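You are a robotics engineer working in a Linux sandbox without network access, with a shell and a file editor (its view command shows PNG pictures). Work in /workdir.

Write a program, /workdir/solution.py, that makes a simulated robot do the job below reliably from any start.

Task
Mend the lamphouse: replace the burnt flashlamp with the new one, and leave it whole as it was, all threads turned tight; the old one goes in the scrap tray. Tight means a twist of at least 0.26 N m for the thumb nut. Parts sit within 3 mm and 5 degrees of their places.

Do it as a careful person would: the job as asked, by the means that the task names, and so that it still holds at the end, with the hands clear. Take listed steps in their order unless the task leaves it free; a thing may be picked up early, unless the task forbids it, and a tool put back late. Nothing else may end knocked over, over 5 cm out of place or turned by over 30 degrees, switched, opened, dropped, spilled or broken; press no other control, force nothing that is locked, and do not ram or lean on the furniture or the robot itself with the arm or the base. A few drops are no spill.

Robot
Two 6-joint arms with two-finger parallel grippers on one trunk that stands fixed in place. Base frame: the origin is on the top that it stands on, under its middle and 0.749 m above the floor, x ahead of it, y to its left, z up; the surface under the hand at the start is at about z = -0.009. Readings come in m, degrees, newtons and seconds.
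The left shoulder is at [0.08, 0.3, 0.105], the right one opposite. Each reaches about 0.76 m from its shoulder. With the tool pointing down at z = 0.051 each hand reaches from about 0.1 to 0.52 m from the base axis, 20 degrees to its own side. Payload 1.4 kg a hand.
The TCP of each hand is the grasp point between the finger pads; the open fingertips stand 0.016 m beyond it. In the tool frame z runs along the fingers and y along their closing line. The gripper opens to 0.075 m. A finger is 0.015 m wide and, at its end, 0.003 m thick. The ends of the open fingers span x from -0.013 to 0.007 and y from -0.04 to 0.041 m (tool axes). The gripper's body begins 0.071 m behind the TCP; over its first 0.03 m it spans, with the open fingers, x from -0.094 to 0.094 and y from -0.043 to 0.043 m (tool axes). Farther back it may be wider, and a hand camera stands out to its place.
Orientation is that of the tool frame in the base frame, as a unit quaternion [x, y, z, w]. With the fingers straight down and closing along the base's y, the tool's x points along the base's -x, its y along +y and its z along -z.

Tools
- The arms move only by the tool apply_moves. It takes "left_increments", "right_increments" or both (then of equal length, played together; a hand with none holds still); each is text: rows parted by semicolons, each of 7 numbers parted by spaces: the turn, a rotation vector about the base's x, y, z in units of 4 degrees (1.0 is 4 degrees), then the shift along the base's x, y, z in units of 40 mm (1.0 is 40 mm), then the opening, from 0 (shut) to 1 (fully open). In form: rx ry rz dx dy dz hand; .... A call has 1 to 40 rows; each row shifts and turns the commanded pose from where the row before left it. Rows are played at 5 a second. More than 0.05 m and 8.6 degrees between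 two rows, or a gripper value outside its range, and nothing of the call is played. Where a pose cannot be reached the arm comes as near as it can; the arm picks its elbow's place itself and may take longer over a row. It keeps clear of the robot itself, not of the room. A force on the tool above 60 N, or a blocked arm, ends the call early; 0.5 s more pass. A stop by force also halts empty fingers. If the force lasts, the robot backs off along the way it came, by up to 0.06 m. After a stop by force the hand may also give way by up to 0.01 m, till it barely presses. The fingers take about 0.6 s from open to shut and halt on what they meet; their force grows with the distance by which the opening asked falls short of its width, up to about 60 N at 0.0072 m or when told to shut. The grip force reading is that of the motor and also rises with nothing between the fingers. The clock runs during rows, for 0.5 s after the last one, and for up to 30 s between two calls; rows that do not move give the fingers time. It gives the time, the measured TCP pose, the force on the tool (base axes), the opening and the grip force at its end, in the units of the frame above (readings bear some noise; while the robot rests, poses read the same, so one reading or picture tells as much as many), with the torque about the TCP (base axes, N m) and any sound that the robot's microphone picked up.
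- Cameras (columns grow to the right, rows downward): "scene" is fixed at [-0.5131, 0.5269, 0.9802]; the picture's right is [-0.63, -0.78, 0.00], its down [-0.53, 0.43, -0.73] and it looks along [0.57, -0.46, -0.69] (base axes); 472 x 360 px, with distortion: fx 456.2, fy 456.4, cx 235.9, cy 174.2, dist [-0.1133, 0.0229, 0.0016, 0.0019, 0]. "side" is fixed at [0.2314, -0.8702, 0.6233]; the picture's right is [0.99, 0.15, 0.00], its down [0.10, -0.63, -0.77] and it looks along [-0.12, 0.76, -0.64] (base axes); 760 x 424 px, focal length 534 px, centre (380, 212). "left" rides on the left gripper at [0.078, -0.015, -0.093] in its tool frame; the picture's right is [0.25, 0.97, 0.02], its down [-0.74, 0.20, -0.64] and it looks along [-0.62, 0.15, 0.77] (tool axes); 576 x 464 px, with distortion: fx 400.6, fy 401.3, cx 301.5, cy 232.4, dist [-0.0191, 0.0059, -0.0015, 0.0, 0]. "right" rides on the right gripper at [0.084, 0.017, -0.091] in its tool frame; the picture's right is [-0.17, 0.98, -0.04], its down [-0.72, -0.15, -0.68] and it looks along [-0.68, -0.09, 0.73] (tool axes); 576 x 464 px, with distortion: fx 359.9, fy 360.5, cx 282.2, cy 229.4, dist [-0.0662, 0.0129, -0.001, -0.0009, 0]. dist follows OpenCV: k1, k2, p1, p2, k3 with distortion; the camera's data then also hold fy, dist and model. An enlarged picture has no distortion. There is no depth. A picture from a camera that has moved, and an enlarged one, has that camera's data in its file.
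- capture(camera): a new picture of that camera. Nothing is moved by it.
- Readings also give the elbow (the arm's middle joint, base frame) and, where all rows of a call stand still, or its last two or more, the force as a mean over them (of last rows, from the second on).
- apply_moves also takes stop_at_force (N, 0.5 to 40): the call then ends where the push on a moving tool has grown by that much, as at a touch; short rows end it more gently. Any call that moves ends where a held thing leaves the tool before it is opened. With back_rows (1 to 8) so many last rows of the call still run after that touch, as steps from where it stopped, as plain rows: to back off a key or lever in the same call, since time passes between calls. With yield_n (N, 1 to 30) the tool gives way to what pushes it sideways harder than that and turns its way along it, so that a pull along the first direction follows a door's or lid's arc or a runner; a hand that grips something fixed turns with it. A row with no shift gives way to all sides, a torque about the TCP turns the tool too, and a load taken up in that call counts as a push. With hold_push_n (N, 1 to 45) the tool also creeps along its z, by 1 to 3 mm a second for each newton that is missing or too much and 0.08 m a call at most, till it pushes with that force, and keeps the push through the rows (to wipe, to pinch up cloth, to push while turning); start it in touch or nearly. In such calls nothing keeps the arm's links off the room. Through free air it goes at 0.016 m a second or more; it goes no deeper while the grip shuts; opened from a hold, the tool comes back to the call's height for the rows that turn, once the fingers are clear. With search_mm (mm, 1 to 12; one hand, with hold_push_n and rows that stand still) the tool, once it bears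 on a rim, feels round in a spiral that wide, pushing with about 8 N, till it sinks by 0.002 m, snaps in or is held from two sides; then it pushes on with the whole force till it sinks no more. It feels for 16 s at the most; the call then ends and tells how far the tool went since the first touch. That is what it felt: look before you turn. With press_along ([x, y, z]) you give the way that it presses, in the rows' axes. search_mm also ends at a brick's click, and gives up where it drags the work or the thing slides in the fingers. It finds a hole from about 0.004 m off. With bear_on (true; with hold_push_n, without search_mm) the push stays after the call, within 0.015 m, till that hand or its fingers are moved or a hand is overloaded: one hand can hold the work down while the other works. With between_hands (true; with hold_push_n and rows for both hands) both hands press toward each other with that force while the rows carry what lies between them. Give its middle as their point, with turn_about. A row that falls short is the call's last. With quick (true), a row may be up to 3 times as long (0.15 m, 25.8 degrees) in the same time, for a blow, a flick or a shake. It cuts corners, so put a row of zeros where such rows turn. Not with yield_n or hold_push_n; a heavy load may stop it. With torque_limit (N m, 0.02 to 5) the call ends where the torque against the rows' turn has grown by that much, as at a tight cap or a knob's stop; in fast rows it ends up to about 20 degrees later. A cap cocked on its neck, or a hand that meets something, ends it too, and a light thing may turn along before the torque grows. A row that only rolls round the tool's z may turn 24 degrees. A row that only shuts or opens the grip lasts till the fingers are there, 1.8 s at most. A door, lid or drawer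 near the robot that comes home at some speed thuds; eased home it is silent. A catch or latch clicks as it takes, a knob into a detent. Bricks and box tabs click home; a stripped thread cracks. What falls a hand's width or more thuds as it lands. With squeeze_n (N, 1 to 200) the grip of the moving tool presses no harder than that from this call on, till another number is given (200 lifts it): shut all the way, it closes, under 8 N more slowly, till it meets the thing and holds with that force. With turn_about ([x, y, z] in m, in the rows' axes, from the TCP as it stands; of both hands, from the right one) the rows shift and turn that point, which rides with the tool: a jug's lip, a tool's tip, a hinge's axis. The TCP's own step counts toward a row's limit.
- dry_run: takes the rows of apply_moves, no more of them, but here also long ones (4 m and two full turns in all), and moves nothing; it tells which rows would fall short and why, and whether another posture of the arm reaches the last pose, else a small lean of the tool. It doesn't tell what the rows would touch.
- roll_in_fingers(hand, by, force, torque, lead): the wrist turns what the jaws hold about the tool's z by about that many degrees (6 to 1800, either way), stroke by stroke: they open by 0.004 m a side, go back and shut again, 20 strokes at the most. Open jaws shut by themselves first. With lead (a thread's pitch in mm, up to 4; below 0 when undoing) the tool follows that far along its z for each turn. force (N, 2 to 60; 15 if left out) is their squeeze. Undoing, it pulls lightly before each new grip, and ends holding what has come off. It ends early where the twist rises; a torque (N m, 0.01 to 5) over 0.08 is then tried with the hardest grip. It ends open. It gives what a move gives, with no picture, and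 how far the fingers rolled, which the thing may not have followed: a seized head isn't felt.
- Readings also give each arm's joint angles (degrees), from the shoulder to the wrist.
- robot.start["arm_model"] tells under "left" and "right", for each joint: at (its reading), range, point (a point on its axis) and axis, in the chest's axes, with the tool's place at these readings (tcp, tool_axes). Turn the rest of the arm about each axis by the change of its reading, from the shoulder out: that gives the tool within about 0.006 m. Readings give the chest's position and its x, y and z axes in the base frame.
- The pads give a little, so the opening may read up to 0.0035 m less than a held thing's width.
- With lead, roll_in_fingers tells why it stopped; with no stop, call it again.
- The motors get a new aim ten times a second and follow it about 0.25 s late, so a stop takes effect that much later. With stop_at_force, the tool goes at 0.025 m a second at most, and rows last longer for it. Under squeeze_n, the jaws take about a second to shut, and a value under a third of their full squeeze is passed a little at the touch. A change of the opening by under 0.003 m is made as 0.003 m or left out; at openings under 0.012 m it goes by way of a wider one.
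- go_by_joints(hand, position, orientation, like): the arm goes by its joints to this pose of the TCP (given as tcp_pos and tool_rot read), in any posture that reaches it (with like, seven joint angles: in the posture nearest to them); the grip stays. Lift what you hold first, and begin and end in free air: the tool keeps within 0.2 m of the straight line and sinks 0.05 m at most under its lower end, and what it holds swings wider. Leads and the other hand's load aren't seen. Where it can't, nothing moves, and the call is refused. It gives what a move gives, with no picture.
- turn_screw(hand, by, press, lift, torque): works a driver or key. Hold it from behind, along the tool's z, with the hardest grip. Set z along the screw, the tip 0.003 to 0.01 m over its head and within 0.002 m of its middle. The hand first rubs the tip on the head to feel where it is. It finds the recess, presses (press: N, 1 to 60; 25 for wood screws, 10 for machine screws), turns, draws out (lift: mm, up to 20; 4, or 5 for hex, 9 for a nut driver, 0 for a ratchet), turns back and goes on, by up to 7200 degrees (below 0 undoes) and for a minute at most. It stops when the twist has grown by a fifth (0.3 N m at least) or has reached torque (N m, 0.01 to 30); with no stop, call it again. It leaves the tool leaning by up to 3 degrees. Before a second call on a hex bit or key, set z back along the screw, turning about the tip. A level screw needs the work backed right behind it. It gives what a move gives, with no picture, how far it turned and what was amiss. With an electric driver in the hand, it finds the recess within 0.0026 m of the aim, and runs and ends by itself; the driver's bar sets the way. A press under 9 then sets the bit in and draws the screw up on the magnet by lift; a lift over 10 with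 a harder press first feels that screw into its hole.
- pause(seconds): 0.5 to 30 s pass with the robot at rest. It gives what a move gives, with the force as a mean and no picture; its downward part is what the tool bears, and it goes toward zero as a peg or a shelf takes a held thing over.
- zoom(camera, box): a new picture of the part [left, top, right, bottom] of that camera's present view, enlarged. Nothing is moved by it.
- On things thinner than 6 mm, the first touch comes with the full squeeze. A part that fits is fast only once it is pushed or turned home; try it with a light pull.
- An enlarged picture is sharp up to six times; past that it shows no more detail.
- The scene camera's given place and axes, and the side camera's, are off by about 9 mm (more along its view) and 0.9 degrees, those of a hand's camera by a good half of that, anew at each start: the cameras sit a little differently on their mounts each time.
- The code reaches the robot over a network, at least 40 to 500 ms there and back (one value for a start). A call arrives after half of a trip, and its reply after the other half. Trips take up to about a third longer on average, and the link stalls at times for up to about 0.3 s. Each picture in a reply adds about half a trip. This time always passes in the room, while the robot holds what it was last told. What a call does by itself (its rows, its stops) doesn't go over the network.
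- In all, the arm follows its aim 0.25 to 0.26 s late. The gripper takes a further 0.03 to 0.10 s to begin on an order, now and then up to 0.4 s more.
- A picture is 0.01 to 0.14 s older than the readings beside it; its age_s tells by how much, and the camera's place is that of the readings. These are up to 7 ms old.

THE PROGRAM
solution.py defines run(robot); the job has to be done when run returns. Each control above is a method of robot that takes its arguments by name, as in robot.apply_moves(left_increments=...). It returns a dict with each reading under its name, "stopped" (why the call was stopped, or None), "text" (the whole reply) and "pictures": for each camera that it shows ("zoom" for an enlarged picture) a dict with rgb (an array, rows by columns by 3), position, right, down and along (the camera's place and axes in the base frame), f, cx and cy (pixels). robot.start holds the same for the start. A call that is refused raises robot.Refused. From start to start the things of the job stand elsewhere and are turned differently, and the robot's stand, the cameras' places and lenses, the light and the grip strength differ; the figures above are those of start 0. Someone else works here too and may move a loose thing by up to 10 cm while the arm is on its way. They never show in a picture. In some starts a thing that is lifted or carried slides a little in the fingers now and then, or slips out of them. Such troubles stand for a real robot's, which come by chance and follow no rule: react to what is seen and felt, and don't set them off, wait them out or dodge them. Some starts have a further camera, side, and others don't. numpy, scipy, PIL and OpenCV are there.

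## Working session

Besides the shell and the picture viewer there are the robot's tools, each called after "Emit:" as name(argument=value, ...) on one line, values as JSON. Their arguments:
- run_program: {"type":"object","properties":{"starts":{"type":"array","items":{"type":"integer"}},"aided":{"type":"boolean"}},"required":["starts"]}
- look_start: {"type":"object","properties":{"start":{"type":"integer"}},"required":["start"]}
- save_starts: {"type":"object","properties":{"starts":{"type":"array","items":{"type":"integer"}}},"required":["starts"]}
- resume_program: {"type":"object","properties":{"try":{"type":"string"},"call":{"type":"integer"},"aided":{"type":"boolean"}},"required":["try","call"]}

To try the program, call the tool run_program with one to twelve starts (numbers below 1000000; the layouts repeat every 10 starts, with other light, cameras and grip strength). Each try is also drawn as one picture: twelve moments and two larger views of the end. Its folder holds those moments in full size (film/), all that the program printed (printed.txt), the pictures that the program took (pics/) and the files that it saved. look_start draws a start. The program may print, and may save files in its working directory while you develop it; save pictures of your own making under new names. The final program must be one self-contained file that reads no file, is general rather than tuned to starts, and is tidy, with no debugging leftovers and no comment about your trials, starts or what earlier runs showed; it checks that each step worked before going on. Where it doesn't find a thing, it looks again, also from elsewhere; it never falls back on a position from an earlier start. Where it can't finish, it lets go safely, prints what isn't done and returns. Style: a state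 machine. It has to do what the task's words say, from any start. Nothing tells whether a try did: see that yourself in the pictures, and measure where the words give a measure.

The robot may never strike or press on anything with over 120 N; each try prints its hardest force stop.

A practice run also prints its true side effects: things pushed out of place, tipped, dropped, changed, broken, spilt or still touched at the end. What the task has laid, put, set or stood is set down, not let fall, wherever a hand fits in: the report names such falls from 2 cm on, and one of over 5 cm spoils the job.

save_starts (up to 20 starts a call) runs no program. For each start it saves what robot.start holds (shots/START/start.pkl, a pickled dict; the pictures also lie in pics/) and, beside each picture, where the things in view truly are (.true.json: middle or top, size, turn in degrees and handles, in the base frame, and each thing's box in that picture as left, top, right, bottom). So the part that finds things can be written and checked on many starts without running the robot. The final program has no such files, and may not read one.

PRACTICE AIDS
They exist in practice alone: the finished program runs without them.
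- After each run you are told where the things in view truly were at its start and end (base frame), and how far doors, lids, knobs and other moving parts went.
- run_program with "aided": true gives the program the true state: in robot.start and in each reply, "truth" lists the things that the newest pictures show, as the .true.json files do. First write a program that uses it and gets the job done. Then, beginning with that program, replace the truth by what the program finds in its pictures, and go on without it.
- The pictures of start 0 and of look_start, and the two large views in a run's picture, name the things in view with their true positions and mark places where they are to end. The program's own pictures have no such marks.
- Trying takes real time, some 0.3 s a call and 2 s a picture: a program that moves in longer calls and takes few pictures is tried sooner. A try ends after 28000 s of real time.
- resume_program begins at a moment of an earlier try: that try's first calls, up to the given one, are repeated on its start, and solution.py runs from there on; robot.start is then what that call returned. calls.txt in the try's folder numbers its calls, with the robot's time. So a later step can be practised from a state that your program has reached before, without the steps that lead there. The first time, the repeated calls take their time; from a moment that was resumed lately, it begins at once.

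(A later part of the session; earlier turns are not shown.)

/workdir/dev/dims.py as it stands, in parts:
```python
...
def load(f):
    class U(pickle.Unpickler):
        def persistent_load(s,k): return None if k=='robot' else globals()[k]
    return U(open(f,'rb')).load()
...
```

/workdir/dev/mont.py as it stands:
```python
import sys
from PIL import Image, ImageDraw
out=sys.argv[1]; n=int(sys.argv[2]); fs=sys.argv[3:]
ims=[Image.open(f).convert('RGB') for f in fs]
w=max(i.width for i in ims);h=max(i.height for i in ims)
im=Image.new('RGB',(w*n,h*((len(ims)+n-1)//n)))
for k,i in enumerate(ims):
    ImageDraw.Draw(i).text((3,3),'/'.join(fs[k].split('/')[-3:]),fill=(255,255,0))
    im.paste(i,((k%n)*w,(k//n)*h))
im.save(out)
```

View /workdir/runs/013_start5/film.png

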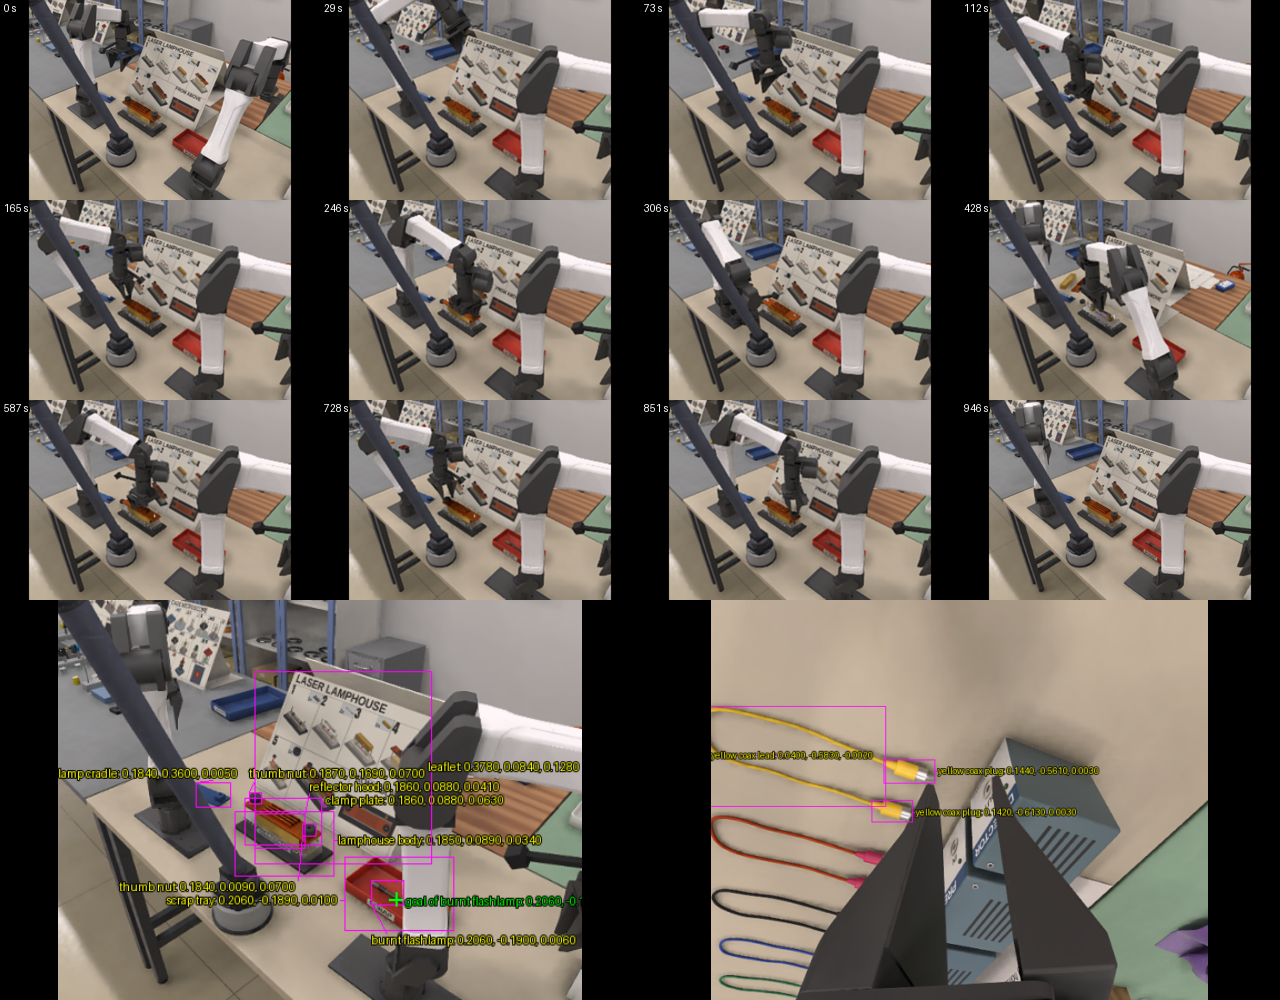

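```bash
cd /workdir && mv builds/012.py builds/013.py; ls runs | tail -4; cat runs/013_start1/dbg.txt | cut -c1-170 | head -70; cat runs/013_start5/printed.txt; wc runs/013_start5/dbg.txt; du -sh runs/013_start5; grep -E "=====|ERR|TROUBLE|!" runs/013_start5/dbg.txt | cut -c1-200
```

```text
011_start5
013_start0
013_start1
013_start5
[5 2s] ===== 0 find the things failures 0 scale 1.000
[5 2s] survey
[7 5s]  ~fit left 0.92 z=1.7 d=6.8mm/0.2 | hand=0.92/28
[9 7s]  ~fit left 0.95 z=1.6 d=4.6mm/0.3 | hand=0.95/59
[11 9s]  ~fit right 0.98 z=1.6 d=7.0mm/0.2 | hand=0.98/24
[13 11s]  ~fit right 0.78 z=0.5 d=0.8mm/0.1 | hand=0.78/62
[13 11s]  overview
[18 20s]   ~fit left 0.92 z=1.6 d=21.3mm/2.8 | aflet=0.92/10
[18 20s]   ~fit left 0.91 z=1.7 d=22.3mm/4.6 | aflet=0.91/10
[18 20s]   ~fit left 0.90 z=1.7 d=25.4mm/5.1 | aflet=0.90/10
[18 20s]   ~fit right 0.39 z=0.6 d=17.3mm/0.9 | aflet=0.39/15
[18 20s]   ~fit right 0.38 z=0.8 d=18.5mm/4.2 | aflet=0.38/14
[18 20s]   ~fit right 0.42 z=0.5 d=14.8mm/1.3 | aflet=0.42/13
[18 20s]   ~fit scene 0.66 z=0.6 d=12.1mm/0.5 | aflet=0.66/12
[18 20s]   ~fit scene 0.30 z=0.7 d=29.1mm/2.3 | aflet=0.30/13
[18 20s]   ~fit scene 0.32 z=0.6 d=70.1mm/5.1 | aflet=0.32/12
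[18 20s]  spot leaflet -> True (array([386.8, 161.6,  -3.8]), -102)
[18 20s]  ~fit left 0.90 z=0.3 d=1.3mm/0.3 | aflet=0.90/10
[18 20s]  ~fit right 0.83 z=1.8 d=14.8mm/4.1 | aflet=0.83/15
[18 20s]  ~fit scene 0.64 z=0.5 d=1.8mm/0.4 | aflet=0.64/12
[18 20s]   ~fit scene 0.82 z=1.6 d=23.9mm/2.0 | house=0.84/35 hood=0.78/3 plate=0.73/23 nut=0.73/6 nut=0.77/6
[18 20s]  spot lamphouse -> True (array([181.3, 233.2,  -2.5]), -112)
[18 20s]  ~fit left 0.00 z=0.0 d=0.0mm/0.0 | 
[18 20s]  ~fit right 0.00 z=0.0 d=0.0mm/0.0 | 
[18 20s]  ~fit scene 0.82 z=0.8 d=1.9mm/0.2 | house=0.84/35 hood=0.78/3 plate=0.74/23 nut=0.79/6 nut=0.77/6
[18 20s]   ~fit scene 0.82 z=1.5 d=7.1mm/0.6 | tray=0.82/9
[18 20s]  spot scrap_tray -> True (array([160.5, -88.6,  -4.5]), -101)
[18 20s]  ~fit left 0.00 z=0.0 d=0.0mm/0.0 | 
[18 20s]  ~fit right 0.00 z=0.0 d=0.0mm/0.0 | 
[18 20s]  ~fit scene 0.82 z=0.3 d=0.7mm/0.0 | tray=0.82/9
[18 20s]   ~fit scene 0.35 z=0.7 d=77.7mm/5.0 | radle=0.36/17 hlamp=0.38/10
[18 20s]  spot lamp_cradle -> False 
[18 20s]  inspect L lamphouse
[18 20s]   take_vantage L
[18 20s]    rest R
[18 20s]     go R
[20 32s]    go L
[23 36s]   ~fit left 0.80 z=3.2 d=8.4mm/1.6 | house=0.71/65 plate=0.80/42 nut=0.94/17
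[24 36s]   ~fit left 0.79 z=0.5 d=0.2mm/0.0 | house=0.70/67 plate=0.78/42 nut=0.94/18
[24 36s]   ~fit left 0.95 z=0.7 d=1.9mm/0.2 | tray=0.95/6
[24 36s]   ~fit left 0.81 z=2.0 d=2.9mm/0.2 | aflet=0.81/14
[24 36s]  inspect R scrap_tray
[24 36s]   take_vantage R
[24 36s]    rest L
[24 36s]     go L
[26 42s]    go R
[29 48s]   ~fit right 0.77 z=2.1 d=5.3mm/0.5 | tray=0.77/16
[30 48s]   ~fit right 0.79 z=1.7 d=0.7mm/0.7 | house=0.79/9
[30 48s]   ~fit right 0.78 z=0.4 d=0.3mm/0.1 | tray=0.78/16
[30 48s]   ~fit right 0.57 z=0.8 d=0.5mm/0.2 | aflet=0.57/3
[30 48s]  find lamp_cradle
[30 48s]   take_vantage R
[30 48s]    rest L
[30 48s]    go R
[33 53s] Traceback (most recent call last):
  File "solution.py", line 2093, in run
    JOB[0].run()
    ~~~~~~~~~~^^
  File "solution.py", line 1981, in run
    self.step()
    ~~~~~~~~~^^
  File "solution.py", line 2087, in _s
    return _step(self)
  File "solution.py", line 1973, in step
    action(self, self.room)
    ~~~~~~^^^^^^^^^^^^^^^^^
  File "solution.py", line 1876, in <lambda>
    ("find the things", lambda job, room: job.survey()),
                                          ~~~~~~~~~~^^
  File "solution.py", line 1904, in survey
The lamphouse is mended.
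sim 946.2 calls 723 real 1084 cpu 54
  750  7173 44137 runs/013_start5/dbg.txt
108M	runs/013_start5
[5 2s] ===== 0 find the things failures 0 scale 1.000
[46 64s] ERR aflet [-1  3  2] tray [-3  1  1] radle [-11   0   3] house [-7  2  2] hlamp [-12   0   2] hood [-8  2  2] plate [-7  1  2] nut [-9  0  2] nut [-7  2  2]
[46 64s] ===== 1 undo the first thumb nut failures 0 scale 0.938
[139 196s] ERR aflet [0 2 2] tray [-5  0  0] radle [-12   0   2] house [-8  1  1] hlamp [-13   0   1] hood [-8  0  1] plate [-8  1  1] nut [-12   1   2] nut [-7  2  1]
[139 196s] ===== 2 undo the second thumb nut failures 0 scale 0.941
[216 314s] ERR aflet [0 3 3] tray [-5  1  1] radle [-12   0   3] house [-8  1  2] hlamp [-13   0   2] hood [-8  1  2] plate [-9  1  2] nut [-12   1   3] nut [-8 -1  3]
[216 314s] ===== 3 lift off the clamp plate failures 0 scale 0.938
[246 353s] ERR aflet [0 2 2] tray [-5  0  1] radle [-12   0   2] house [-8  1  1] hlamp [-13   0   1] hood [-8  1  1] plate [-14   2   2] nut [-12   1   2] nut [-8 -1  2]
[246 353s] ===== 4 lift off the reflector hood failures 0 scale 0.939
[277 394s] ERR aflet [-1  2  2] tray [-5  0  1] radle [-12   0   2] house [-8  1  1] hlamp [-13   0   2] hood [-15   2   1] plate [-14   2   2] nut [-12   1   2] nut [-8 -1  2]
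[277 394s] ===== 5 lay the burnt flashlamp in the scrap tray failures 0 scale 0.939
[320 444s] ERR aflet [-1  5  2] tray [-3  2  1] radle [-12   0   2] house [-7  1  2] hlamp [-3  3  0] hlamp [-13   1   2] hood [-15   2   2] plate [-14   3   2] nut [-12   2   2] nut [-7 -1  2]
[320 444s] ===== 6 fit the new flashlamp failures 0 scale 0.938
[362 493s] ERR aflet [-1  5  2] tray [-3  2  1] radle [-9  1  3] house [-7  1  2] hlamp [-3  4  0] hlamp [-7  2  3] hood [-15   3   2] plate [-14   3   3] nut [-11   1   3] nut [-7 -1  3]
[362 493s] ===== 7 fit the reflector hood failures 0 scale 0.937
[403 539s] ERR aflet [-1  5  2] tray [-3  2  1] radle [-9  1  3] house [-7  1  2] hlamp [-3  4  0] hlamp [-7  2  3] hood [-8  2  2] plate [-14   4   3] nut [-11   1   3] nut [-7 -1  3]
[403 539s] ===== 8 fit the clamp plate failures 0 scale 0.937
[446 590s] ERR aflet [-1  5  2] tray [-3  2  1] radle [-9  1  3] house [-7  1  2] hlamp [-3  3  0] hlamp [-7  2  3] hood [-8  2  1] plate [-8  2  2] nut [-11   1   3] nut [-7 -1  3]
[446 590s] ===== 9 do up the first thumb nut failures 0 scale 0.937
[570 755s] ERR aflet [-1  5  2] tray [-3  2  1] radle [-9  1  3] house [-8  1  2] hlamp [-3  3  0] hlamp [-7  1  3] hood [-7  2  2] plate [-7  1  2] nut [-9  1  1] nut [-7 -1  3]
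[570 755s] ===== 10 do up the second thumb nut failures 0 scale 0.937
[697 916s] ERR aflet [-1  4  2] tray [-3  2  1] radle [-9  1  2] house [-7  0  1] hlamp [-3  3  0] hlamp [-8  1  2] hood [-8  1  2] plate [-8  0  1] nut [-9  0  1] nut [-6  0  0]
[697 916s] ===== 11 try the first thumb nut again failures 0 scale 0.939
[721 942s] ERR aflet [-1  4  2] tray [-3  2  1] radle [-9  1  2] house [-7  1  1] hlamp [-3  3 -1] hlamp [-8  1  2] hood [-8  1  2] plate [-7  1  1] nut [-9  1  1] nut [-6  0  0]
[721 942s] ===== 12 take the hands away failures 0 scale 0.939
```

```bash
cd /workdir && awk '/===== 5/,/===== 10/' runs/013_start5/dbg.txt | grep -v -E "ERR|  rest|  go " | cut -c1-150 | head -235
```

```text
[277 394s] ===== 5 lay the burnt flashlamp in the scrap tray failures 0 scale 0.939
[277 394s] bring burnt_flashlamp scrap_tray
[279 397s]  acquaint R
[279 397s]   inspect R lamphouse
[279 397s]    take_vantage R
[282 406s]    ~fit right 0.92 z=2.9 d=6.3mm/1.0 | house=0.90/135 hlamp=0.84/24
[283 406s]    ~fit right 0.90 z=0.8 d=0.1mm/0.0 | house=0.91/133 hlamp=0.82/24
[283 406s]    ~fit right 0.00 z=0.0 d=0.0mm/0.0 | 
[283 406s]    ~fit right 0.00 z=0.0 d=0.0mm/0.0 | 
[283 406s]    ~fit right 0.72 z=2.3 d=0.5mm/0.2 | aflet=0.72/13
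[283 406s]   inspect R lamphouse
[283 406s]    take_vantage R
[286 409s]    ~fit right 0.74 z=2.6 d=1.2mm/0.6 | house=0.73/112 hlamp=0.77/17
[286 409s]    ~fit right 0.74 z=1.8 d=1.2mm/0.7 | house=0.74/113 hlamp=0.79/17
[286 409s]    ~fit right 0.75 z=1.7 d=1.3mm/0.7 | house=0.75/111 hlamp=0.79/17
[287 409s]    ~fit right 0.73 z=0.7 d=0.2mm/0.1 | house=0.73/112 hlamp=0.76/17
[287 409s]    ~fit right 0.69 z=0.9 d=0.1mm/0.1 | radle=0.60/29 hlamp=0.77/14
[287 409s]    ~fit right 0.00 z=0.0 d=0.0mm/0.0 | 
[287 409s]    ~fit right 0.69 z=2.1 d=1.0mm/0.1 | aflet=0.69/11
[287 409s]   inspect R lamphouse
[287 409s]    take_vantage R
[290 413s]    ~fit right 0.75 z=1.8 d=1.1mm/0.2 | house=0.76/133 hlamp=0.73/22
[291 413s]    ~fit right 0.76 z=0.8 d=0.0mm/0.0 | house=0.77/133 hlamp=0.75/22
[291 413s]    ~fit right 0.74 z=2.4 d=0.2mm/0.2 | radle=0.78/40 hlamp=0.63/23
[291 413s]    ~fit right 0.00 z=0.0 d=0.0mm/0.0 | 
[291 413s]    ~fit right 0.90 z=1.3 d=0.2mm/0.1 | aflet=0.90/5
[291 413s]  pick R burnt_flashlamp
[291 413s]   straddle R burnt_flashlamp
[291 413s]    approach R burnt_flashlamp
[294 416s]     ~fit right 0.78 z=1.5 d=1.3mm/0.2 | house=0.78/103 hlamp=0.77/32
[296 418s]    ~fit right 0.82 z=1.8 d=0.9mm/0.1 | house=0.85/115 hlamp=0.74/35
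[296 418s]    settle R ->  [ 0.6 -1.   2.3 -0.3  0.5 -0.6]
[298 420s]    ~fit right 0.86 z=1.9 d=0.7mm/0.1 | house=0.87/121 hlamp=0.83/35
[302 424s]    settle R ->  [-0.3 -0.4 -0.3  0.1 -0.1  0.2]
[303 426s]   clasp R burnt_flashlamp ->  gap 8.3 of 9.4
[303 426s]   adopt R burnt_flashlamp ->  hold [ -5.8   0.  -11.6   0.    0.4   0. ] q [ 73.9  40.8  64.3  74.1  90.8 -15.3]
[305 428s]   draw_up R 0.011 -> True push 0.6
[306 428s]   ~fit right 0.92 z=1.4 d=1.5mm/1.6 | hlamp=0.92/22
[306 428s]  place R scrap_tray
[306 428s]   approach R scrap_tray
[309 433s]    ~fit right 0.92 z=1.4 d=1.2mm/0.6 | hlamp=0.92/36
[309 433s]    ~fit right 0.91 z=1.7 d=1.2mm/0.1 | tray=0.91/18
[309 433s]   lay R
[311 434s]    ~fit right 0.87 z=0.3 d=0.2mm/0.1 | hlamp=0.87/37
[316 440s]    touch_down R -> -0.001664 push 6.0 off [-0.8 -0.6  1.7  0.2 -0.1  0.1]
[316 440s]   release R burnt_flashlamp
[320 444s]   ~fit right 0.88 z=1.0 d=0.2mm/0.0 | tray=0.99/19 hlamp=0.85/45
[320 444s] ===== 6 fit the new flashlamp failures 0 scale 0.938
[320 444s] bring new_flashlamp lamphouse 0
[322 450s]  acquaint L
[322 450s]  pick L new_flashlamp
[322 450s]   straddle L new_flashlamp
[322 450s]    approach L new_flashlamp
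[325 452s]     ~fit left 0.80 z=2.5 d=0.6mm/0.3 | radle=0.83/51 hlamp=0.78/46
[327 453s]    ~fit left 0.72 z=1.5 d=0.4mm/0.1 | radle=0.80/56 hlamp=0.64/52
[327 453s]    ~fit left 0.76 z=2.0 d=0.7mm/0.0 | radle=0.81/56 hlamp=0.71/53
[328 454s]    settle L ->  [-0.8 -0.7 -0.4  0.1 -0.1  0.3]
[330 456s]    ~fit left 0.72 z=1.3 d=0.3mm/0.1 | radle=0.83/57 hlamp=0.61/55
[330 456s]    ~fit left 0.72 z=1.1 d=0.3mm/0.1 | radle=0.81/57 hlamp=0.64/55
[330 456s]    ~fit left 0.72 z=1.1 d=0.3mm/0.1 | radle=0.82/57 hlamp=0.63/55
[331 457s]    settle L ->  [ 0.4 -0.1 -0.4 -0.1  0.2 -0. ]
[332 459s]   clasp L new_flashlamp ->  gap 9.0 of 9.4
[332 459s]   adopt L new_flashlamp ->  hold [ -4.6   0.  -10.8   0.    0.2  -0. ] q [-42.3 -24.8 147.1  55.7  90.1  54.5]
[334 462s]   draw_up L 0.011 -> True push -2.1
[335 462s]   ~fit left 0.72 z=1.2 d=1.0mm/1.1 | hlamp=0.72/45
[335 462s]   ~fit left 0.71 z=1.0 d=1.2mm/1.3 | hlamp=0.71/46
[335 462s]   ~fit left 0.71 z=0.9 d=1.2mm/1.2 | hlamp=0.71/46
[335 462s]  place L lamphouse
[335 462s]   approach L lamphouse
[338 469s]    ~fit left 0.73 z=1.6 d=0.2mm/0.4 | hlamp=0.73/29
[338 469s]    ~fit left 0.78 z=1.8 d=4.2mm/2.5 | hlamp=0.78/35
[338 469s]    ~fit left 0.75 z=0.9 d=0.3mm/0.2 | house=0.75/82
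[338 469s]    ~fit left 0.78 z=0.3 d=0.3mm/0.2 | house=0.78/82
[338 469s]   insert L
[340 471s]    ~fit left 0.52 z=1.5 d=0.2mm/0.3 | hlamp=0.52/29
[340 471s]    ~fit left 0.79 z=1.4 d=3.5mm/3.2 | hlamp=0.79/29
[340 471s]    ~fit left 0.81 z=1.0 d=0.3mm/0.1 | house=0.81/76
[342 472s]    ~fit left 0.67 z=1.1 d=0.3mm/0.2 | hlamp=0.67/30
[342 472s]    ~fit left 0.78 z=2.4 d=5.2mm/2.9 | hlamp=0.78/32
[342 472s]    ~fit left 0.79 z=1.3 d=0.6mm/0.2 | house=0.79/89
[343 472s]    ~fit left 0.70 z=1.2 d=0.4mm/0.4 | hlamp=0.70/28
[343 472s]    ~fit left 0.86 z=0.9 d=2.4mm/2.3 | hlamp=0.86/27
[343 472s]    ~fit left 0.89 z=0.8 d=0.1mm/0.0 | house=0.89/80
[345 475s]    settle L ->  [-0.6  0.1 -0.4 -0.   0.2  0.1]
[347 477s]    settle L ->  [-0.1  0.2  0.1 -0.   0.   0. ]
[349 479s]    settle L ->  [-0.1  0.2 -0.6 -0.1 -0.   0.1]
[353 483s]    touch_down L -> 0.003018 push 5.6 off [ 0.1 -0.1 -3.   0.  -0.2  0.1]
[354 486s]    wriggle L 2 ->  z 57.0
[357 489s]    touch_down L -> -0.000388 push 7.2 off [-0.2  0.2  0.4  0.  -0.2 -0. ]
[358 489s]    ~fit left 0.91 z=1.3 d=1.4mm/1.2 | hlamp=0.91/32
[358 489s]    ~fit left 0.82 z=1.0 d=0.4mm/0.1 | house=0.82/101
[358 489s]   release L new_flashlamp
[362 493s]   ~fit left 0.83 z=2.4 d=1.0mm/0.1 | house=0.84/113 hlamp=0.81/39
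[362 493s] ===== 7 fit the reflector hood failures 0 scale 0.937
[362 493s] bring reflector_hood lamphouse
[362 493s]  acquaint L
[362 493s]  pick L reflector_hood
[362 493s]   straddle L reflector_hood
[362 493s]    approach L reflector_hood
[365 500s]     ~fit left 0.71 z=1.6 d=1.0mm/0.1 | hood=0.71/32
[365 500s]     ~fit left 0.74 z=1.8 d=1.6mm/0.1 | hood=0.74/32
[365 500s]     ~fit left 0.73 z=1.7 d=1.7mm/0.1 | hood=0.73/32
[367 501s]    ~fit left 0.74 z=0.6 d=0.3mm/0.0 | hood=0.74/33
[367 501s]    ~fit left 0.73 z=0.5 d=0.5mm/0.0 | hood=0.73/33
[367 501s]    ~fit left 0.72 z=0.5 d=0.5mm/0.0 | hood=0.72/32
[368 502s]    settle L ->  [ 0.5 -0.1  0.1 -0.2  0.1  0.2]
[370 504s]    ~fit left 0.81 z=1.0 d=0.3mm/0.2 | hood=0.81/42
[371 505s]    settle L ->  [-0.1 -0.1 -0.3  0.1  0.1 -0. ]
[372 507s]   clasp L reflector_hood ->  gap 32.0 of 31.6
[372 507s]   adopt L reflector_hood ->  hold [ -9.2   0.  -25.2   0.    0.2  -0. ] q [-33.3  11.2 117.   49.4  90.1  -9.3]
[374 509s]   draw_up L 0.004 -> True push -5.1
[375 509s]   ~fit left 0.79 z=0.6 d=0.5mm/0.3 | hood=0.79/43
[375 509s]  place L lamphouse
[375 509s]   approach L lamphouse
[378 517s]    ~fit left 0.86 z=1.5 d=0.2mm/0.2 | hood=0.86/43
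[378 517s]    ~fit left 0.93 z=0.3 d=0.1mm/0.0 | house=0.93/25
[378 517s]   insert L
[380 519s]    ~fit left 0.90 z=0.5 d=0.1mm/0.2 | hood=0.90/43
[380 519s]    ~fit left 0.93 z=1.0 d=0.4mm/0.1 | house=0.93/36
[382 520s]    ~fit left 0.91 z=0.3 d=0.1mm/0.0 | hood=0.91/43
[382 520s]    ~fit left 0.81 z=0.7 d=0.2mm/0.0 | house=0.81/48
[383 520s]    ~fit left 0.87 z=1.5 d=0.2mm/0.3 | hood=0.87/38
[383 520s]    ~fit left 0.88 z=0.5 d=0.0mm/0.1 | house=0.88/54
[385 522s]    settle L ->  [0.4 0.1 1.7 0.1 0.3 0.2]
[387 524s]    settle L ->  [ 0.1 -0.5  1.1  0.3  0.1  0. ]
[389 526s]    settle L ->  [-0.4 -0.2  0.3  0.  -0.1 -0. ]
[398 535s]    touch_down L -> 4.285e-05 push 6.6 off [-0.2  0.3 -0.  -0.   0.1  0. ]
[399 535s]    ~fit left 0.91 z=0.6 d=0.2mm/0.5 | hood=0.91/42
[399 535s]    ~fit left 0.95 z=1.1 d=0.4mm/0.1 | house=0.95/67
[399 535s]   release L reflector_hood
[403 539s]   ~fit left 0.91 z=1.3 d=0.4mm/0.1 | house=0.88/84 hood=0.89/37
[403 539s] ===== 8 fit the clamp plate failures 0 scale 0.937
[403 539s] bring clamp_plate lamphouse
[403 539s]  acquaint L
[403 539s]  pick L clamp_plate
[403 539s]   straddle L clamp_plate
[403 539s]    approach L clamp_plate
[406 547s]     ~fit left 0.91 z=0.9 d=0.5mm/0.2 | plate=0.91/54
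[408 548s]    ~fit left 0.93 z=1.2 d=0.5mm/0.1 | plate=0.93/55
[409 550s]    settle L ->  [-1.2 -0.4  0.6 -0.2 -0.   0.1]
[411 551s]    ~fit left 0.95 z=0.9 d=0.3mm/0.1 | plate=0.95/59
[415 555s]    settle L ->  [ 1.   0.9  1.3 -0.   0.3  0.1]
[416 557s]   clasp L clamp_plate ->  gap 41.0 of 41.0
[416 557s]   adopt L clamp_plate ->  hold [-23.9   0.  -19.6   0.    0.3   0. ] q [-18.5  13.2 116.   48.9  89.9   1.5]
[418 559s]   draw_up L 0.004 -> True push -4.5
[419 559s]   ~fit left 0.94 z=0.6 d=0.6mm/0.2 | plate=0.94/60
[419 559s]  place L lamphouse
[419 559s]   approach L lamphouse
[422 569s]    ~fit left 0.92 z=0.8 d=0.1mm/0.3 | plate=0.92/60
[422 569s]    ~fit left 0.98 z=0.5 d=0.2mm/0.0 | house=0.98/23
[422 569s]   insert L
[424 570s]    ~fit left 0.93 z=0.6 d=0.1mm/0.1 | plate=0.93/60
[424 570s]    ~fit left 0.98 z=0.9 d=0.3mm/0.1 | house=0.98/23
[426 571s]    ~fit left 0.94 z=0.3 d=0.0mm/0.1 | plate=0.94/60
[426 571s]    ~fit left 0.81 z=1.0 d=0.3mm/0.0 | house=0.81/23
[427 571s]    ~fit left 0.99 z=0.6 d=0.0mm/0.1 | plate=0.99/49
[427 571s]    ~fit left 0.98 z=0.6 d=0.2mm/0.1 | house=0.98/25
[429 574s]    settle L ->  [-0.4 -0.5  1.5 -0.   0.1  0.3]
[431 576s]    settle L ->  [ 1.  -0.1  0.3  0.2 -0.1 -0.1]
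[433 577s]    settle L ->  [ 0.3  0.2  0.8  0.2  0.1 -0.1]
[441 585s]    touch_down L -> 0.0008491 push 5.9 off [-0.3  0.1 -0.9 -0.1  0.1 -0.1]
[442 585s]    ~fit left 0.91 z=0.6 d=0.3mm/0.4 | plate=0.91/58
[442 585s]    ~fit left 0.72 z=0.8 d=0.4mm/0.1 | house=0.72/53
[442 585s]    ~fit left 0.71 z=0.7 d=0.4mm/0.0 | house=0.71/53
[442 585s]    ~fit left 0.71 z=0.7 d=0.4mm/0.0 | house=0.71/53
[442 585s]   release L clamp_plate
[446 590s]   ~fit left 0.86 z=0.8 d=0.3mm/0.1 | house=0.88/61 plate=0.84/55
[446 590s] ===== 9 do up the first thumb nut failures 0 scale 0.937
[446 590s] bring first_thumb_nut lamphouse 0
[446 590s]  acquaint L
[446 590s]  pick L first_thumb_nut
[446 590s]   straddle L first_thumb_nut
[446 590s]    approach L first_thumb_nut
[449 597s]     ~fit left 0.94 z=0.5 d=0.5mm/0.1 | nut=0.94/23
[451 598s]    ~fit left 0.96 z=1.4 d=0.5mm/0.1 | nut=0.96/25
[452 599s]    settle L ->  [-0.5  1.   1.2 -0.3 -0.2 -0.1]
[454 600s]    ~fit left 0.95 z=0.3 d=0.1mm/0.0 | nut=0.95/26
[457 604s]    settle L ->  [ 0.2  0.3  0.4 -0.1  0.1 -0.2]
[458 605s]   clasp L first_thumb_nut ->  gap 23.0 of 25.7
[458 605s]   adopt L first_thumb_nut ->  hold [ -0.3   0.  -22.8   0.    0.1  -0. ] q [  3.4 -23.3 147.8  53.2  90.1  89.4]
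[459 606s]   draw_up L 0.004 -> True push -5.5
[460 606s]   ~fit left 0.96 z=0.6 d=0.6mm/0.4 | nut=0.96/18
[460 606s]  place L lamphouse
[460 606s]   approach L lamphouse
[463 615s]    ~fit left 0.99 z=0.2 d=0.1mm/0.1 | nut=0.99/17
[463 615s]    ~fit left 0.70 z=2.0 d=0.6mm/0.1 | house=0.70/56 hood=0.37/4 plate=0.70/57
[463 615s]    ~fit left 0.70 z=1.8 d=0.7mm/0.1 | house=0.70/56 hood=0.38/5 plate=0.71/57
[463 615s]    ~fit left 0.66 z=1.8 d=0.6mm/0.2 | house=0.64/56 hood=0.39/5 plate=0.70/57
[463 615s]   insert L
[465 617s]    ~fit left 0.99 z=0.2 d=0.1mm/0.1 | nut=0.99/17
[465 617s]    ~fit left 0.69 z=2.0 d=0.7mm/0.1 | house=0.66/56 hood=0.67/5 plate=0.74/60
[465 617s]    ~fit left 0.70 z=1.2 d=0.8mm/0.2 | house=0.67/57 hood=0.69/5 plate=0.76/59
[465 617s]    ~fit left 0.67 z=1.1 d=0.8mm/0.2 | house=0.63/56 hood=0.68/5 plate=0.74/59
[467 620s]    ~fit left 0.93 z=0.1 d=0.0mm/0.1 | nut=0.93/18
[467 620s]    ~fit left 0.71 z=1.2 d=0.1mm/0.1 | house=0.67/55 hood=0.80/5 plate=0.77/59
[467 620s]    ~fit left 0.70 z=1.2 d=0.1mm/0.1 | house=0.64/55 hood=0.80/5 plate=0.78/59
[467 620s]    ~fit left 0.70 z=1.2 d=0.2mm/0.1 | house=0.65/55 hood=0.80/5 plate=0.77/59
[468 620s]    ~fit left 0.93 z=0.5 d=0.2mm/0.2 | nut=0.93/23
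[468 620s]    ~fit left 0.92 z=1.2 d=0.0mm/0.1 | house=0.87/39 hood=0.89/6 plate=0.95/60
[470 623s]    settle L ->  [ 0.1 -0.8 -0.1 -0.1 -0.  -0.2]
[472 625s]    settle L ->  [-0.3 -0.6  0.9  0.2  0.1 -0. ]
[473 626s]    settle L ->  [ 0.1 -0.1 -0.2  0.1  0.   0.1]
[477 630s]    touch_down L -> 0.0001718 push 6.9 off [ 0.2 -0.2 -0.2 -0.2  0.1 -0.4]
[478 630s]    ~fit left 0.98 z=0.3 d=0.4mm/0.5 | nut=0.98/18
[478 630s]    ~fit left 0.74 z=1.2 d=0.3mm/0.1 | house=0.69/56 hood=0.86/5 plate=0.82/51
[478 630s]    ~fit left 0.73 z=1.1 d=0.3mm/0.1 | house=0.67/55 hood=0.86/5 plate=0.81/50
[478 630s]    ~fit left 0.73 z=1.1 d=0.3mm/0.1 | house=0.67/55 hood=0.86/5 plate=0.81/50
[478 630s]   release L first_thumb_nut
[482 635s]   ~fit left 0.70 z=1.0 d=0.3mm/0.1 | house=0.57/53 hood=0.29/4 plate=0.70/54 nut=0.94/24
[482 635s]   ~fit left 0.71 z=0.8 d=0.3mm/0.1 | house=0.57/52 hood=0.32/5 plate=0.71/54 nut=0.94/24
[482 635s]   ~fit left 0.71 z=0.8 d=0.3mm/0.1 | house=0.57/52 hood=0.32/5 plate=0.71/54 nut=0.94/24
[482 635s] choose ->  left 0..240
[482 635s] do_up
[482 635s]  acquaint L
[482 635s]  straddle L first_thumb_nut
[482 635s]   approach L first_thumb_nut
[485 644s]    ~fit left 0.76 z=1.0 d=0.3mm/0.1 | house=0.53/37 plate=0.93/33 nut=0.97/23
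[487 646s]   ~fit left 0.77 z=1.2 d=0.4mm/0.1 | house=0.51/37 plate=0.94/36 nut=0.98/26
[488 647s]   settle L ->  [-0.1 -0.3  0.8 -0.  -0.4  0.1]
[490 648s]   ~fit left 0.86 z=0.9 d=0.2mm/0.1 | house=0.74/38 plate=0.87/37 nut=0.98/26
[492 650s]   settle L ->  [ 0.1  0.1  0.8  0.   0.2 -0. ]
[493 651s]  clasp L first_thumb_nut ->  gap 23.8 of 25.7
[494 654s]  turn 0 ->  None angle 0 height 5.08 twist -0.01 -0.15 gap 23.8
[494 654s]  regrip 4.189
[497 658s]   ~fit left 0.82 z=1.2 d=0.6mm/0.0 | house=0.64/40 plate=0.95/38 nut=0.98/27
[498 660s]   settle L ->  [-0.4 -0.  -0.1  0.   0.  -0.3]
[499 661s]   clasp L first_thumb_nut ->  gap 24.1 of 25.7
[500 664s]  turn 0 ->  None angle 0 height 4.48 twist 0.02 -0.07 gap 24.1
[500 664s]  regrip 4.189
[503 668s]   ~fit left 0.78 z=1.4 d=0.8mm/0.2 | house=0.53/38 plate=0.98/38 nut=0.97/27
[504 670s]   settle L ->  [ 0.3 -0.6  0.4  0.2  0.1 -0.1]
[505 671s]   clasp L first_thumb_nut ->  gap 23.0 of 25.7
[506 674s]  turn 0 ->  None angle 0 height 3.85 twist 0.03 -0.10 gap 22.7
[506 674s]  regrip 4.189
[509 678s]   ~fit left 0.81 z=1.2 d=0.6mm/0.1 | house=0.63/39 plate=0.95/38 nut=0.96/27
```

```bash
cd /workdir && for r in 013_start5 013_start0; do echo $r; grep -E "=====|turn |draw_up|touch_down|wriggle|TROUB|!" runs/$r/dbg.txt | sed -E 's/turn [-0-9.e]+ ->  None//; s/ +/ /g' | awk '/=====/{print; n=0; next} /angle/{n++; if(n>6) print; next} {print}' | cut -c1-110; done
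```

```text
013_start5
[5 2s] ===== 0 find the things failures 0 scale 1.000
[46 64s] ===== 1 undo the first thumb nut failures 0 scale 0.938
[102 144s] angle 350 height 3.91 twist -0.01 -0.07 gap 22.7
[108 154s] angle 350 height 4.65 twist -0.04 -0.06 gap 24.1
[114 166s] angle 350 height 5.36 twist 0.05 -0.07 gap 22.7
[116 168s] draw_up L 0.004 -> False push -0.7
[122 177s] angle 350 height 5.50 twist 0.01 -0.09 gap 24.1
[124 180s] draw_up L 0.004 -> True push -0.6
[126 182s] draw_up L 0.0078 -> True push -3.4
[135 192s] touch_down L -> -0.0006333 push 7.3 off [-0.1 0.3 0.6 0. -0. 0. ]
[139 196s] ===== 2 undo the second thumb nut failures 0 scale 0.941
[185 269s] angle 325 height 4.50 twist -0.04 -0.15 gap 24.1
[191 278s] angle 325 height 5.15 twist -0.03 -0.14 gap 22.7
[194 282s] draw_up L 0.004 -> False push -0.6
[200 291s] angle 325 height 5.50 twist 0.00 -0.11 gap 23.8
[202 293s] draw_up L 0.004 -> True push -3.6
[203 294s] draw_up L 0.0078 -> True push -2.9
[212 310s] touch_down L -> 0.000247 push 5.2 off [-0.2 -0.4 -0.2 -0. -0.1 -0.1]
[216 314s] ===== 3 lift off the clamp plate failures 0 scale 0.938
[231 332s] draw_up L 0.0233 -> True push -3.1
[242 349s] touch_down L -> -0.00141 push 5.6 off [-0.9 0.3 1.4 -0.1 -0.3 0. ]
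[246 353s] ===== 4 lift off the reflector hood failures 0 scale 0.939
[263 376s] draw_up L 0.022 -> True push -5.7
[273 390s] touch_down L -> -0.0007523 push 4.4 off [-1. 0.4 0.7 0.1 0. -0.1]
[277 394s] ===== 5 lay the burnt flashlamp in the scrap tray failures 0 scale 0.939
[305 428s] draw_up R 0.011 -> True push 0.6
[316 440s] touch_down R -> -0.001664 push 6.0 off [-0.8 -0.6 1.7 0.2 -0.1 0.1]
[320 444s] ===== 6 fit the new flashlamp failures 0 scale 0.938
[334 462s] draw_up L 0.011 -> True push -2.1
[353 483s] touch_down L -> 0.003018 push 5.6 off [ 0.1 -0.1 -3. 0. -0.2 0.1]
[354 486s] wriggle L 2 -> z 57.0
[357 489s] touch_down L -> -0.000388 push 7.2 off [-0.2 0.2 0.4 0. -0.2 -0. ]
[362 493s] ===== 7 fit the reflector hood failures 0 scale 0.937
[374 509s] draw_up L 0.004 -> True push -5.1
[398 535s] touch_down L -> 4.285e-05 push 6.6 off [-0.2 0.3 -0. -0. 0.1 0. ]
[403 539s] ===== 8 fit the clamp plate failures 0 scale 0.937
[418 559s] draw_up L 0.004 -> True push -4.5
[441 585s] touch_down L -> 0.0008491 push 5.9 off [-0.3 0.1 -0.9 -0.1 0.1 -0.1]
[446 590s] ===== 9 do up the first thumb nut failures 0 scale 0.937
[459 606s] draw_up L 0.004 -> True push -5.5
[477 630s] touch_down L -> 0.0001718 push 6.9 off [ 0.2 -0.2 -0.2 -0.2 0.1 -0.4]
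[530 712s] angle 0 height 1.26 twist 0.04 -0.06 gap 23.8
[537 723s] angle 24 height 0.70 twist 0.04 -0.15 gap 24.1
[538 724s] angle 4 height 0.64 twist 0.01 -0.13 gap 24.1
[544 731s] angle 220 height 0.61 twist 0.06 0.02 gap 23.4
[545 732s] angle 200 height 0.56 twist 0.02 0.02 gap 23.0
[546 733s] angle 180 height 0.50 twist 0.03 0.01 gap 23.0
[547 734s] angle 160 height 0.45 twist 0.14 0.15 gap 23.0
[548 735s] angle 154 height 0.43 twist 0.11 0.25 gap 23.0
[549 736s] angle 148 height 0.41 twist 0.22 0.28 gap 23.0
[550 737s] angle 142 height 0.40 twist 0.29 0.35 gap 23.0
[551 738s] angle 136 height 0.38 twist 0.38 0.45 gap 23.0
[555 742s] angle 130 height 0.36 twist 0.48 0.54 gap 23.0
[559 745s] angle 124 height 0.35 twist 0.48 0.60 gap 23.0
[563 748s] angle 118 height 0.33 twist 0.63 0.61 gap 23.0
[570 755s] ===== 10 do up the second thumb nut failures 0 scale 0.937
[583 771s] draw_up L 0.004 -> True push -5.6
[602 790s] touch_down L -> 0.0004527 push 4.2 off [-0.1 -0.3 -0.4 -0.1 -0. 0. ]
[658 874s] angle 300 height 1.46 twist 0.00 -0.09 gap 24.1
[665 884s] angle 300 height 0.80 twist 0.03 -0.10 gap 22.7
[671 892s] angle 498 height 0.70 twist 0.02 0.08 gap 23.8
[672 893s] angle 478 height 0.64 twist 0.04 0.11 gap 23.8
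[673 894s] angle 458 height 0.59 twist 0.09 0.07 gap 23.8
[674 895s] angle 438 height 0.53 twist 0.18 0.24 gap 23.8
[675 896s] angle 432 height 0.52 twist 0.12 0.15 gap 23.0
[676 897s] angle 426 height 0.50 twist 0.24 0.28 gap 22.3
[677 898s] angle 420 height 0.48 twist 0.35 0.36 gap 22.3
[678 899s] angle 414 height 0.47 twist 0.41 0.48 gap 22.3
[682 902s] angle 408 height 0.45 twist 0.46 0.55 gap 22.3
[686 906s] angle 402 height 0.43 twist 0.46 0.58 gap 22.3
[690 909s] angle 396 height 0.42 twist 0.59 0.67 gap 22.3
[697 916s] ===== 11 try the first thumb nut again failures 0 scale 0.939
[721 942s] ===== 12 take the hands away failures 0 scale 0.939
013_start0
[5 2s] ===== 0 find the things failures 0 scale 1.000
[34 44s] ===== 1 undo the first thumb nut failures 0 scale 1.026
[90 123s] angle 295 height 5.25 twist 0.00 -0.08 gap 26.7
[93 127s] draw_up L 0.004 -> False push -0.5
[99 136s] angle 295 height 5.50 twist -0.01 -0.10 gap 26.7
[101 139s] draw_up L 0.004 -> True push -3.0
[103 141s] draw_up L 0.0078 -> True push -2.4
[112 154s] touch_down L -> -0.001079 push 5.3 off [-0.1 -0. 1.1 0.1 -0. 0.1]
[116 158s] ===== 2 undo the second thumb nut failures 0 scale 1.027
[174 246s] angle 405 height 5.16 twist -0.01 -0.20 gap 26.2
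[176 248s] draw_up R 0.004 -> False push -0.6
[182 259s] angle 405 height 5.50 twist 0.00 -0.16 gap 25.3
[183 260s] draw_up R 0.004 -> True push -3.3
[184 261s] draw_up R 0.0078 -> True push -2.5
[193 274s] touch_down R -> 0.000565 push 5.9 off [ 0.8 -0.2 -0.6 -0.2 -0. 0.2]
[197 278s] ===== 3 lift off the clamp plate failures 0 scale 1.025
[213 300s] draw_up R 0.0233 -> True push -3.6
[224 312s] touch_down R -> -0.0008154 push 4.7 off [-1.6 -0.4 0.8 -0.1 -0.5 0. ]
[228 316s] ===== 4 lift off the reflector hood failures 0 scale 1.025
[245 336s] draw_up R 0.022 -> True push -3.3
[256 351s] touch_down R -> -0.0009037 push 5.9 off [1.5 0.1 0.9 0.1 0.4 0.1]
[260 356s] ===== 5 lay the burnt flashlamp in the scrap tray failures 0 scale 1.025
[275 376s] draw_up R 0.011 -> True push -2.5
[285 390s] touch_down R -> 0.002996 push 7.8 off [-0.1 0.2 -3. 0. 0.3 0.2]
[289 394s] ===== 6 fit the new flashlamp failures 0 scale 1.026
[306 417s] draw_up L 0.011 -> True push -4.1
[323 434s] touch_down L -> 0.005992 push 4.7 off [ 0.5 0.3 -6.1 -0. 0.4 -0. ]
[324 438s] wriggle L 2 -> z 57.4
[325 439s] touch_down L -> 0.00519 push 6.8 off [-0.9 -0.1 -5.1 0.1 -0.1 0. ]
[343 455s] touch_down L -> -0.0005918 push 13.1 off [-2. 0. 0.9 -0. -0.2 0.3]
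[348 459s] ===== 7 fit the reflector hood failures 0 scale 1.025
[365 485s] draw_up R 0.004 -> True push -3.3
[387 510s] touch_down R -> 0.0001546 push 7.1 off [-0.4 -0.1 -0.2 0.2 -0.2 0. ]
[392 514s] ===== 8 fit the clamp plate failures 0 scale 1.025
[407 531s] draw_up R 0.004 -> True push -4.9
[425 548s] touch_down R -> 0.01916 push 5.5 off [ 0. -1.5 -19.2 0.7 -0.1 -0. ]
[426 551s] wriggle R 2 -> z 91.3
[433 558s] touch_down R -> 0.0003796 push 5.3 off [-0.5 -0.2 -0.4 -0. -0.1 -0.1]
[438 563s] ===== 9 do up the first thumb nut failures 0 scale 1.025
[452 583s] draw_up L 0.004 -> True push -3.1
[470 603s] touch_down L -> 0.004264 push 4.6 off [ 0.1 0.2 -4.3 -0.2 0.1 0.1]
[471 607s] wriggle L 2 -> z 90.4
[473 609s] touch_down L -> -0.0002741 push 4.3 off [-0. 0.2 0.3 -0.1 -0.1 0. ]
[528 693s] angle 325 height 1.02 twist -0.04 0.14 gap 24.8
[534 701s] angle 484 height 0.70 twist -0.03 0.25 gap 26.0
[535 702s] angle 464 height 0.64 twist -0.01 0.10 gap 26.0
[536 703s] angle 444 height 0.59 twist 0.00 0.06 gap 26.0
[537 704s] angle 424 height 0.53 twist 0.02 0.12 gap 26.0
[538 705s] angle 404 height 0.48 twist 0.00 0.13 gap 26.0
[539 706s] angle 384 height 0.42 twist 0.03 0.08 gap 26.0
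[540 707s] angle 364 height 0.37 twist -0.02 0.18 gap 26.0
[541 708s] angle 344 height 0.31 twist 0.05 0.10 gap 26.0
[542 709s] angle 325 height 0.26 twist 0.06 0.17 gap 26.0
[549 718s] angle 540 height 0.19 twist 0.00 0.11 gap 26.7
[550 719s] angle 520 height 0.13 twist 0.04 0.10 gap 26.7
[551 720s] angle 500 height 0.07 twist 0.03 0.22 gap 26.7
[552 721s] angle 480 height 0.02 twist 0.00 0.18 gap 26.7
[553 722s] angle 460 height 0.00 twist -0.03 0.05 gap 26.7
[554 723s] angle 440 height 0.00 twist 0.01 0.09 gap 26.7
[555 724s] angle 420 height 0.00 twist -0.02 0.09 gap 26.7
[556 725s] angle 400 height 0.00 twist 0.01 0.05 gap 26.7
[557 726s] angle 380 height 0.00 twist 0.10 0.24 gap 26.7
[558 727s] angle 360 height 0.00 twist 0.28 0.38 gap 26.7
[559 728s] angle 354 height 0.00 twist 0.36 0.44 gap 26.6
[560 729s] angle 348 height 0.00 twist 0.41 0.54 gap 26.6
[561 730s] angle 342 height 0.00 twist 0.51 0.65 gap 26.6
[565 733s] angle 336 height 0.00 twist 0.87 0.74 gap 26.6
[569 737s] angle 330 height 0.00 twist 0.63 0.82 gap 26.6
[576 743s] ===== 10 do up the second thumb nut failures 0 scale 1.025
[593 768s] draw_up R 0.004 -> True push -2.5
[611 788s] touch_down R -> 0.0003492 push 9.1 off [-0.2 0.4 -0.3 -0.1 0.1 0.3]
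[662 871s] angle 0 height 1.07 twist 0.05 0.12 gap 26.8
[667 879s] angle 80 height 0.70 twist 0.07 0.01 gap 26.1
[668 880s] angle 60 height 0.64 twist 0.05 0.07 gap 26.1
[669 881s] angle 40 height 0.59 twist 0.02 0.05 gap 26.1
[670 882s] angle 20 height 0.53 twist 0.04 0.10 gap 26.1
[671 883s] angle 0 height 0.48 twist 0.02 0.14 gap 26.1
[676 890s] angle 215 height 0.48 twist 0.03 0.25 gap 25.0
[677 890s] angle 195 height 0.42 twist 0.09 0.21 gap 25.0
[678 892s] angle 175 height 0.36 twist 0.03 0.10 gap 25.0
[679 892s] angle 155 height 0.31 twist 0.03 0.09 gap 25.0
[680 894s] angle 135 height 0.25 twist 0.01 0.08 gap 24.9
[681 894s] angle 115 height 0.20 twist 0.06 0.03 gap 24.8
[682 896s] angle 95 height 0.14 twist -0.02 -0.00 gap 24.8
[683 896s] angle 75 height 0.09 twist 0.06 0.06 gap 24.8
[684 898s] angle 55 height 0.03 twist 0.22 0.25 gap 24.8
[685 898s] angle 49 height 0.01 twist 0.35 0.32 gap 24.8
[686 900s] angle 43 height 0.00 twist 0.37 0.46 gap 24.8
[687 900s] angle 37 height 0.00 twist 0.48 0.53 gap 24.9
[691 904s] angle 31 height 0.00 twist 0.60 0.63 gap 24.9
[695 907s] angle 25 height 0.00 twist 0.66 0.73 gap 24.9
[702 914s] ===== 11 try the first thumb nut again failures 0 scale 1.025
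[720 937s] ===== 12 take the hands away failures 0 scale 1.025
```

```bash
cd /workdir && python3 - <<'E'
import pickle,numpy as np
np.set_printoptions(precision=3,suppress=True)
s=pickle.load(open('shots/0/start.pkl','rb'))
for side in('left','right'):
    m=s['arm_model'][side]
    for k in ('at','range','axis','point'): print(side,k,np.array(m[k]).tolist())
    print(m['tcp'])
E
ls runs/013_start5/pics | grep png | sed -n '60,150p' | tr '\n' ' '; python3 dev/mont.py view/m.png 3 runs/013_start5/pics/{016_left,017_right,298_right,327_left,343_zoom,362_left}.png
```

```text
left at [0.55, 25.33, 0.01, 74.85, 80.87, 89.73, 0.58]
left range [[-148.0, 173.0], [-88.0, 118.0], [0.0, 0.0], [2.0, 175.0], [-88.0, 88.0], [2.0, 178.0], [-118.0, 118.0]]
left axis [[0.0, 0.0, -1.0], [0.0095, 1.0, 0.0], [0.0, 0.0, 0.0], [0.0095, 1.0, 0.0], [0.0095, 1.0, 0.0], [0.9998, -0.0095, -0.0185], [0.0185, 0.0046, 0.9998]]
left point [[0.06, 0.3, -0.0409], [0.08, 0.2998, 0.0], [0.08, 0.2998, 0.0], [0.193, 0.2987, 0.2386], [0.4447, 0.2963, 0.2544], [0.4828, 0.296, 0.1797], [0.4427, 0.2962, 0.1451]]
[0.3963, 0.2956, 0.0149]
right at [0.57, 4.82, 0.0, 99.73, 76.66, 89.61, 0.61]
right range [[-148.0, 173.0], [-88.0, 118.0], [0.0, 0.0], [2.0, 175.0], [-88.0, 88.0], [2.0, 178.0], [-118.0, 118.0]]
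right axis [[0.0, 0.0, 1.0], [-0.0099, 1.0, 0.0], [0.0, 0.0, 0.0], [-0.0099, 1.0, 0.0], [-0.0099, 1.0, 0.0], [-0.9997, -0.0099, 0.021], [-0.021, 0.0067, -0.9998]]
right point [[0.06, -0.3, -0.0409], [0.08, -0.2998, 0.0], [0.08, -0.2998, 0.0], [0.1022, -0.2996, 0.2631], [0.3544, -0.2971, 0.2597], [0.3923, -0.2967, 0.1849], [0.3521, -0.2969, 0.1504]]
[0.3053, -0.296, 0.0203]
270_left.png 280_left.png 284_left.png 286_left.png 289_left.png 299_left.png 304_left.png 313_left.png 319_right.png 320_right.png 323_right.png 324_right.png 327_right.png 328_right.png 331_right.png 333_right.png 335_right.png 344_right.png 347_right.png 349_right.png 358_right.png 364_left.png 366_left.png 369_left.png 374_left.png 377_left.png 379_left.png 381_left.png 382_zoom.png 398_left.png 402_left.png 405_left.png 408_left.png 411_left.png 416_left.png 419_left.png 421_left.png 423_left.png 424_zoom.png 441_left.png 445_left.png 448_left.png 450_left.png 453_left.png 462_left.png 465_left.png 467_left.png 469_left.png 470_zoom.png 485_left.png 490_left.png 493_left.png 495_left.png 498_left.png 504_left.png 507_left.png 509_left.png 512_left.png 513_zoom.png 523_left.png 527_left.png 530_left.png 532_left.png 535_left.png 543_left.png 549_left.png 555_left.png 561_left.png 568_left.png 574_left.png 580_left.png 589_left.png 618_left.png 621_left.png 623_left.png 625_left.png 633_left.png 636_left.png 638_left.png 640_left.png 641_zoom.png 652_left.png 656_left.png 659_left.png 661_left.png 663_left.png 673_left.png 680_left.png 686_left.png 692_left.png 700_left.png Traceback (most recent call last):
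  File "/workdir/dev/mont.py", line 4, in <module>
    ims=[Image.open(f).convert('RGB') for f in fs]
         ~~~~~~~~~~^^^
    fp = builtins.open(filename, "rb")
FileNotFoundError: [Errno 2] No such file or directory: 'runs/013_start5/pics/016_left.png'
```

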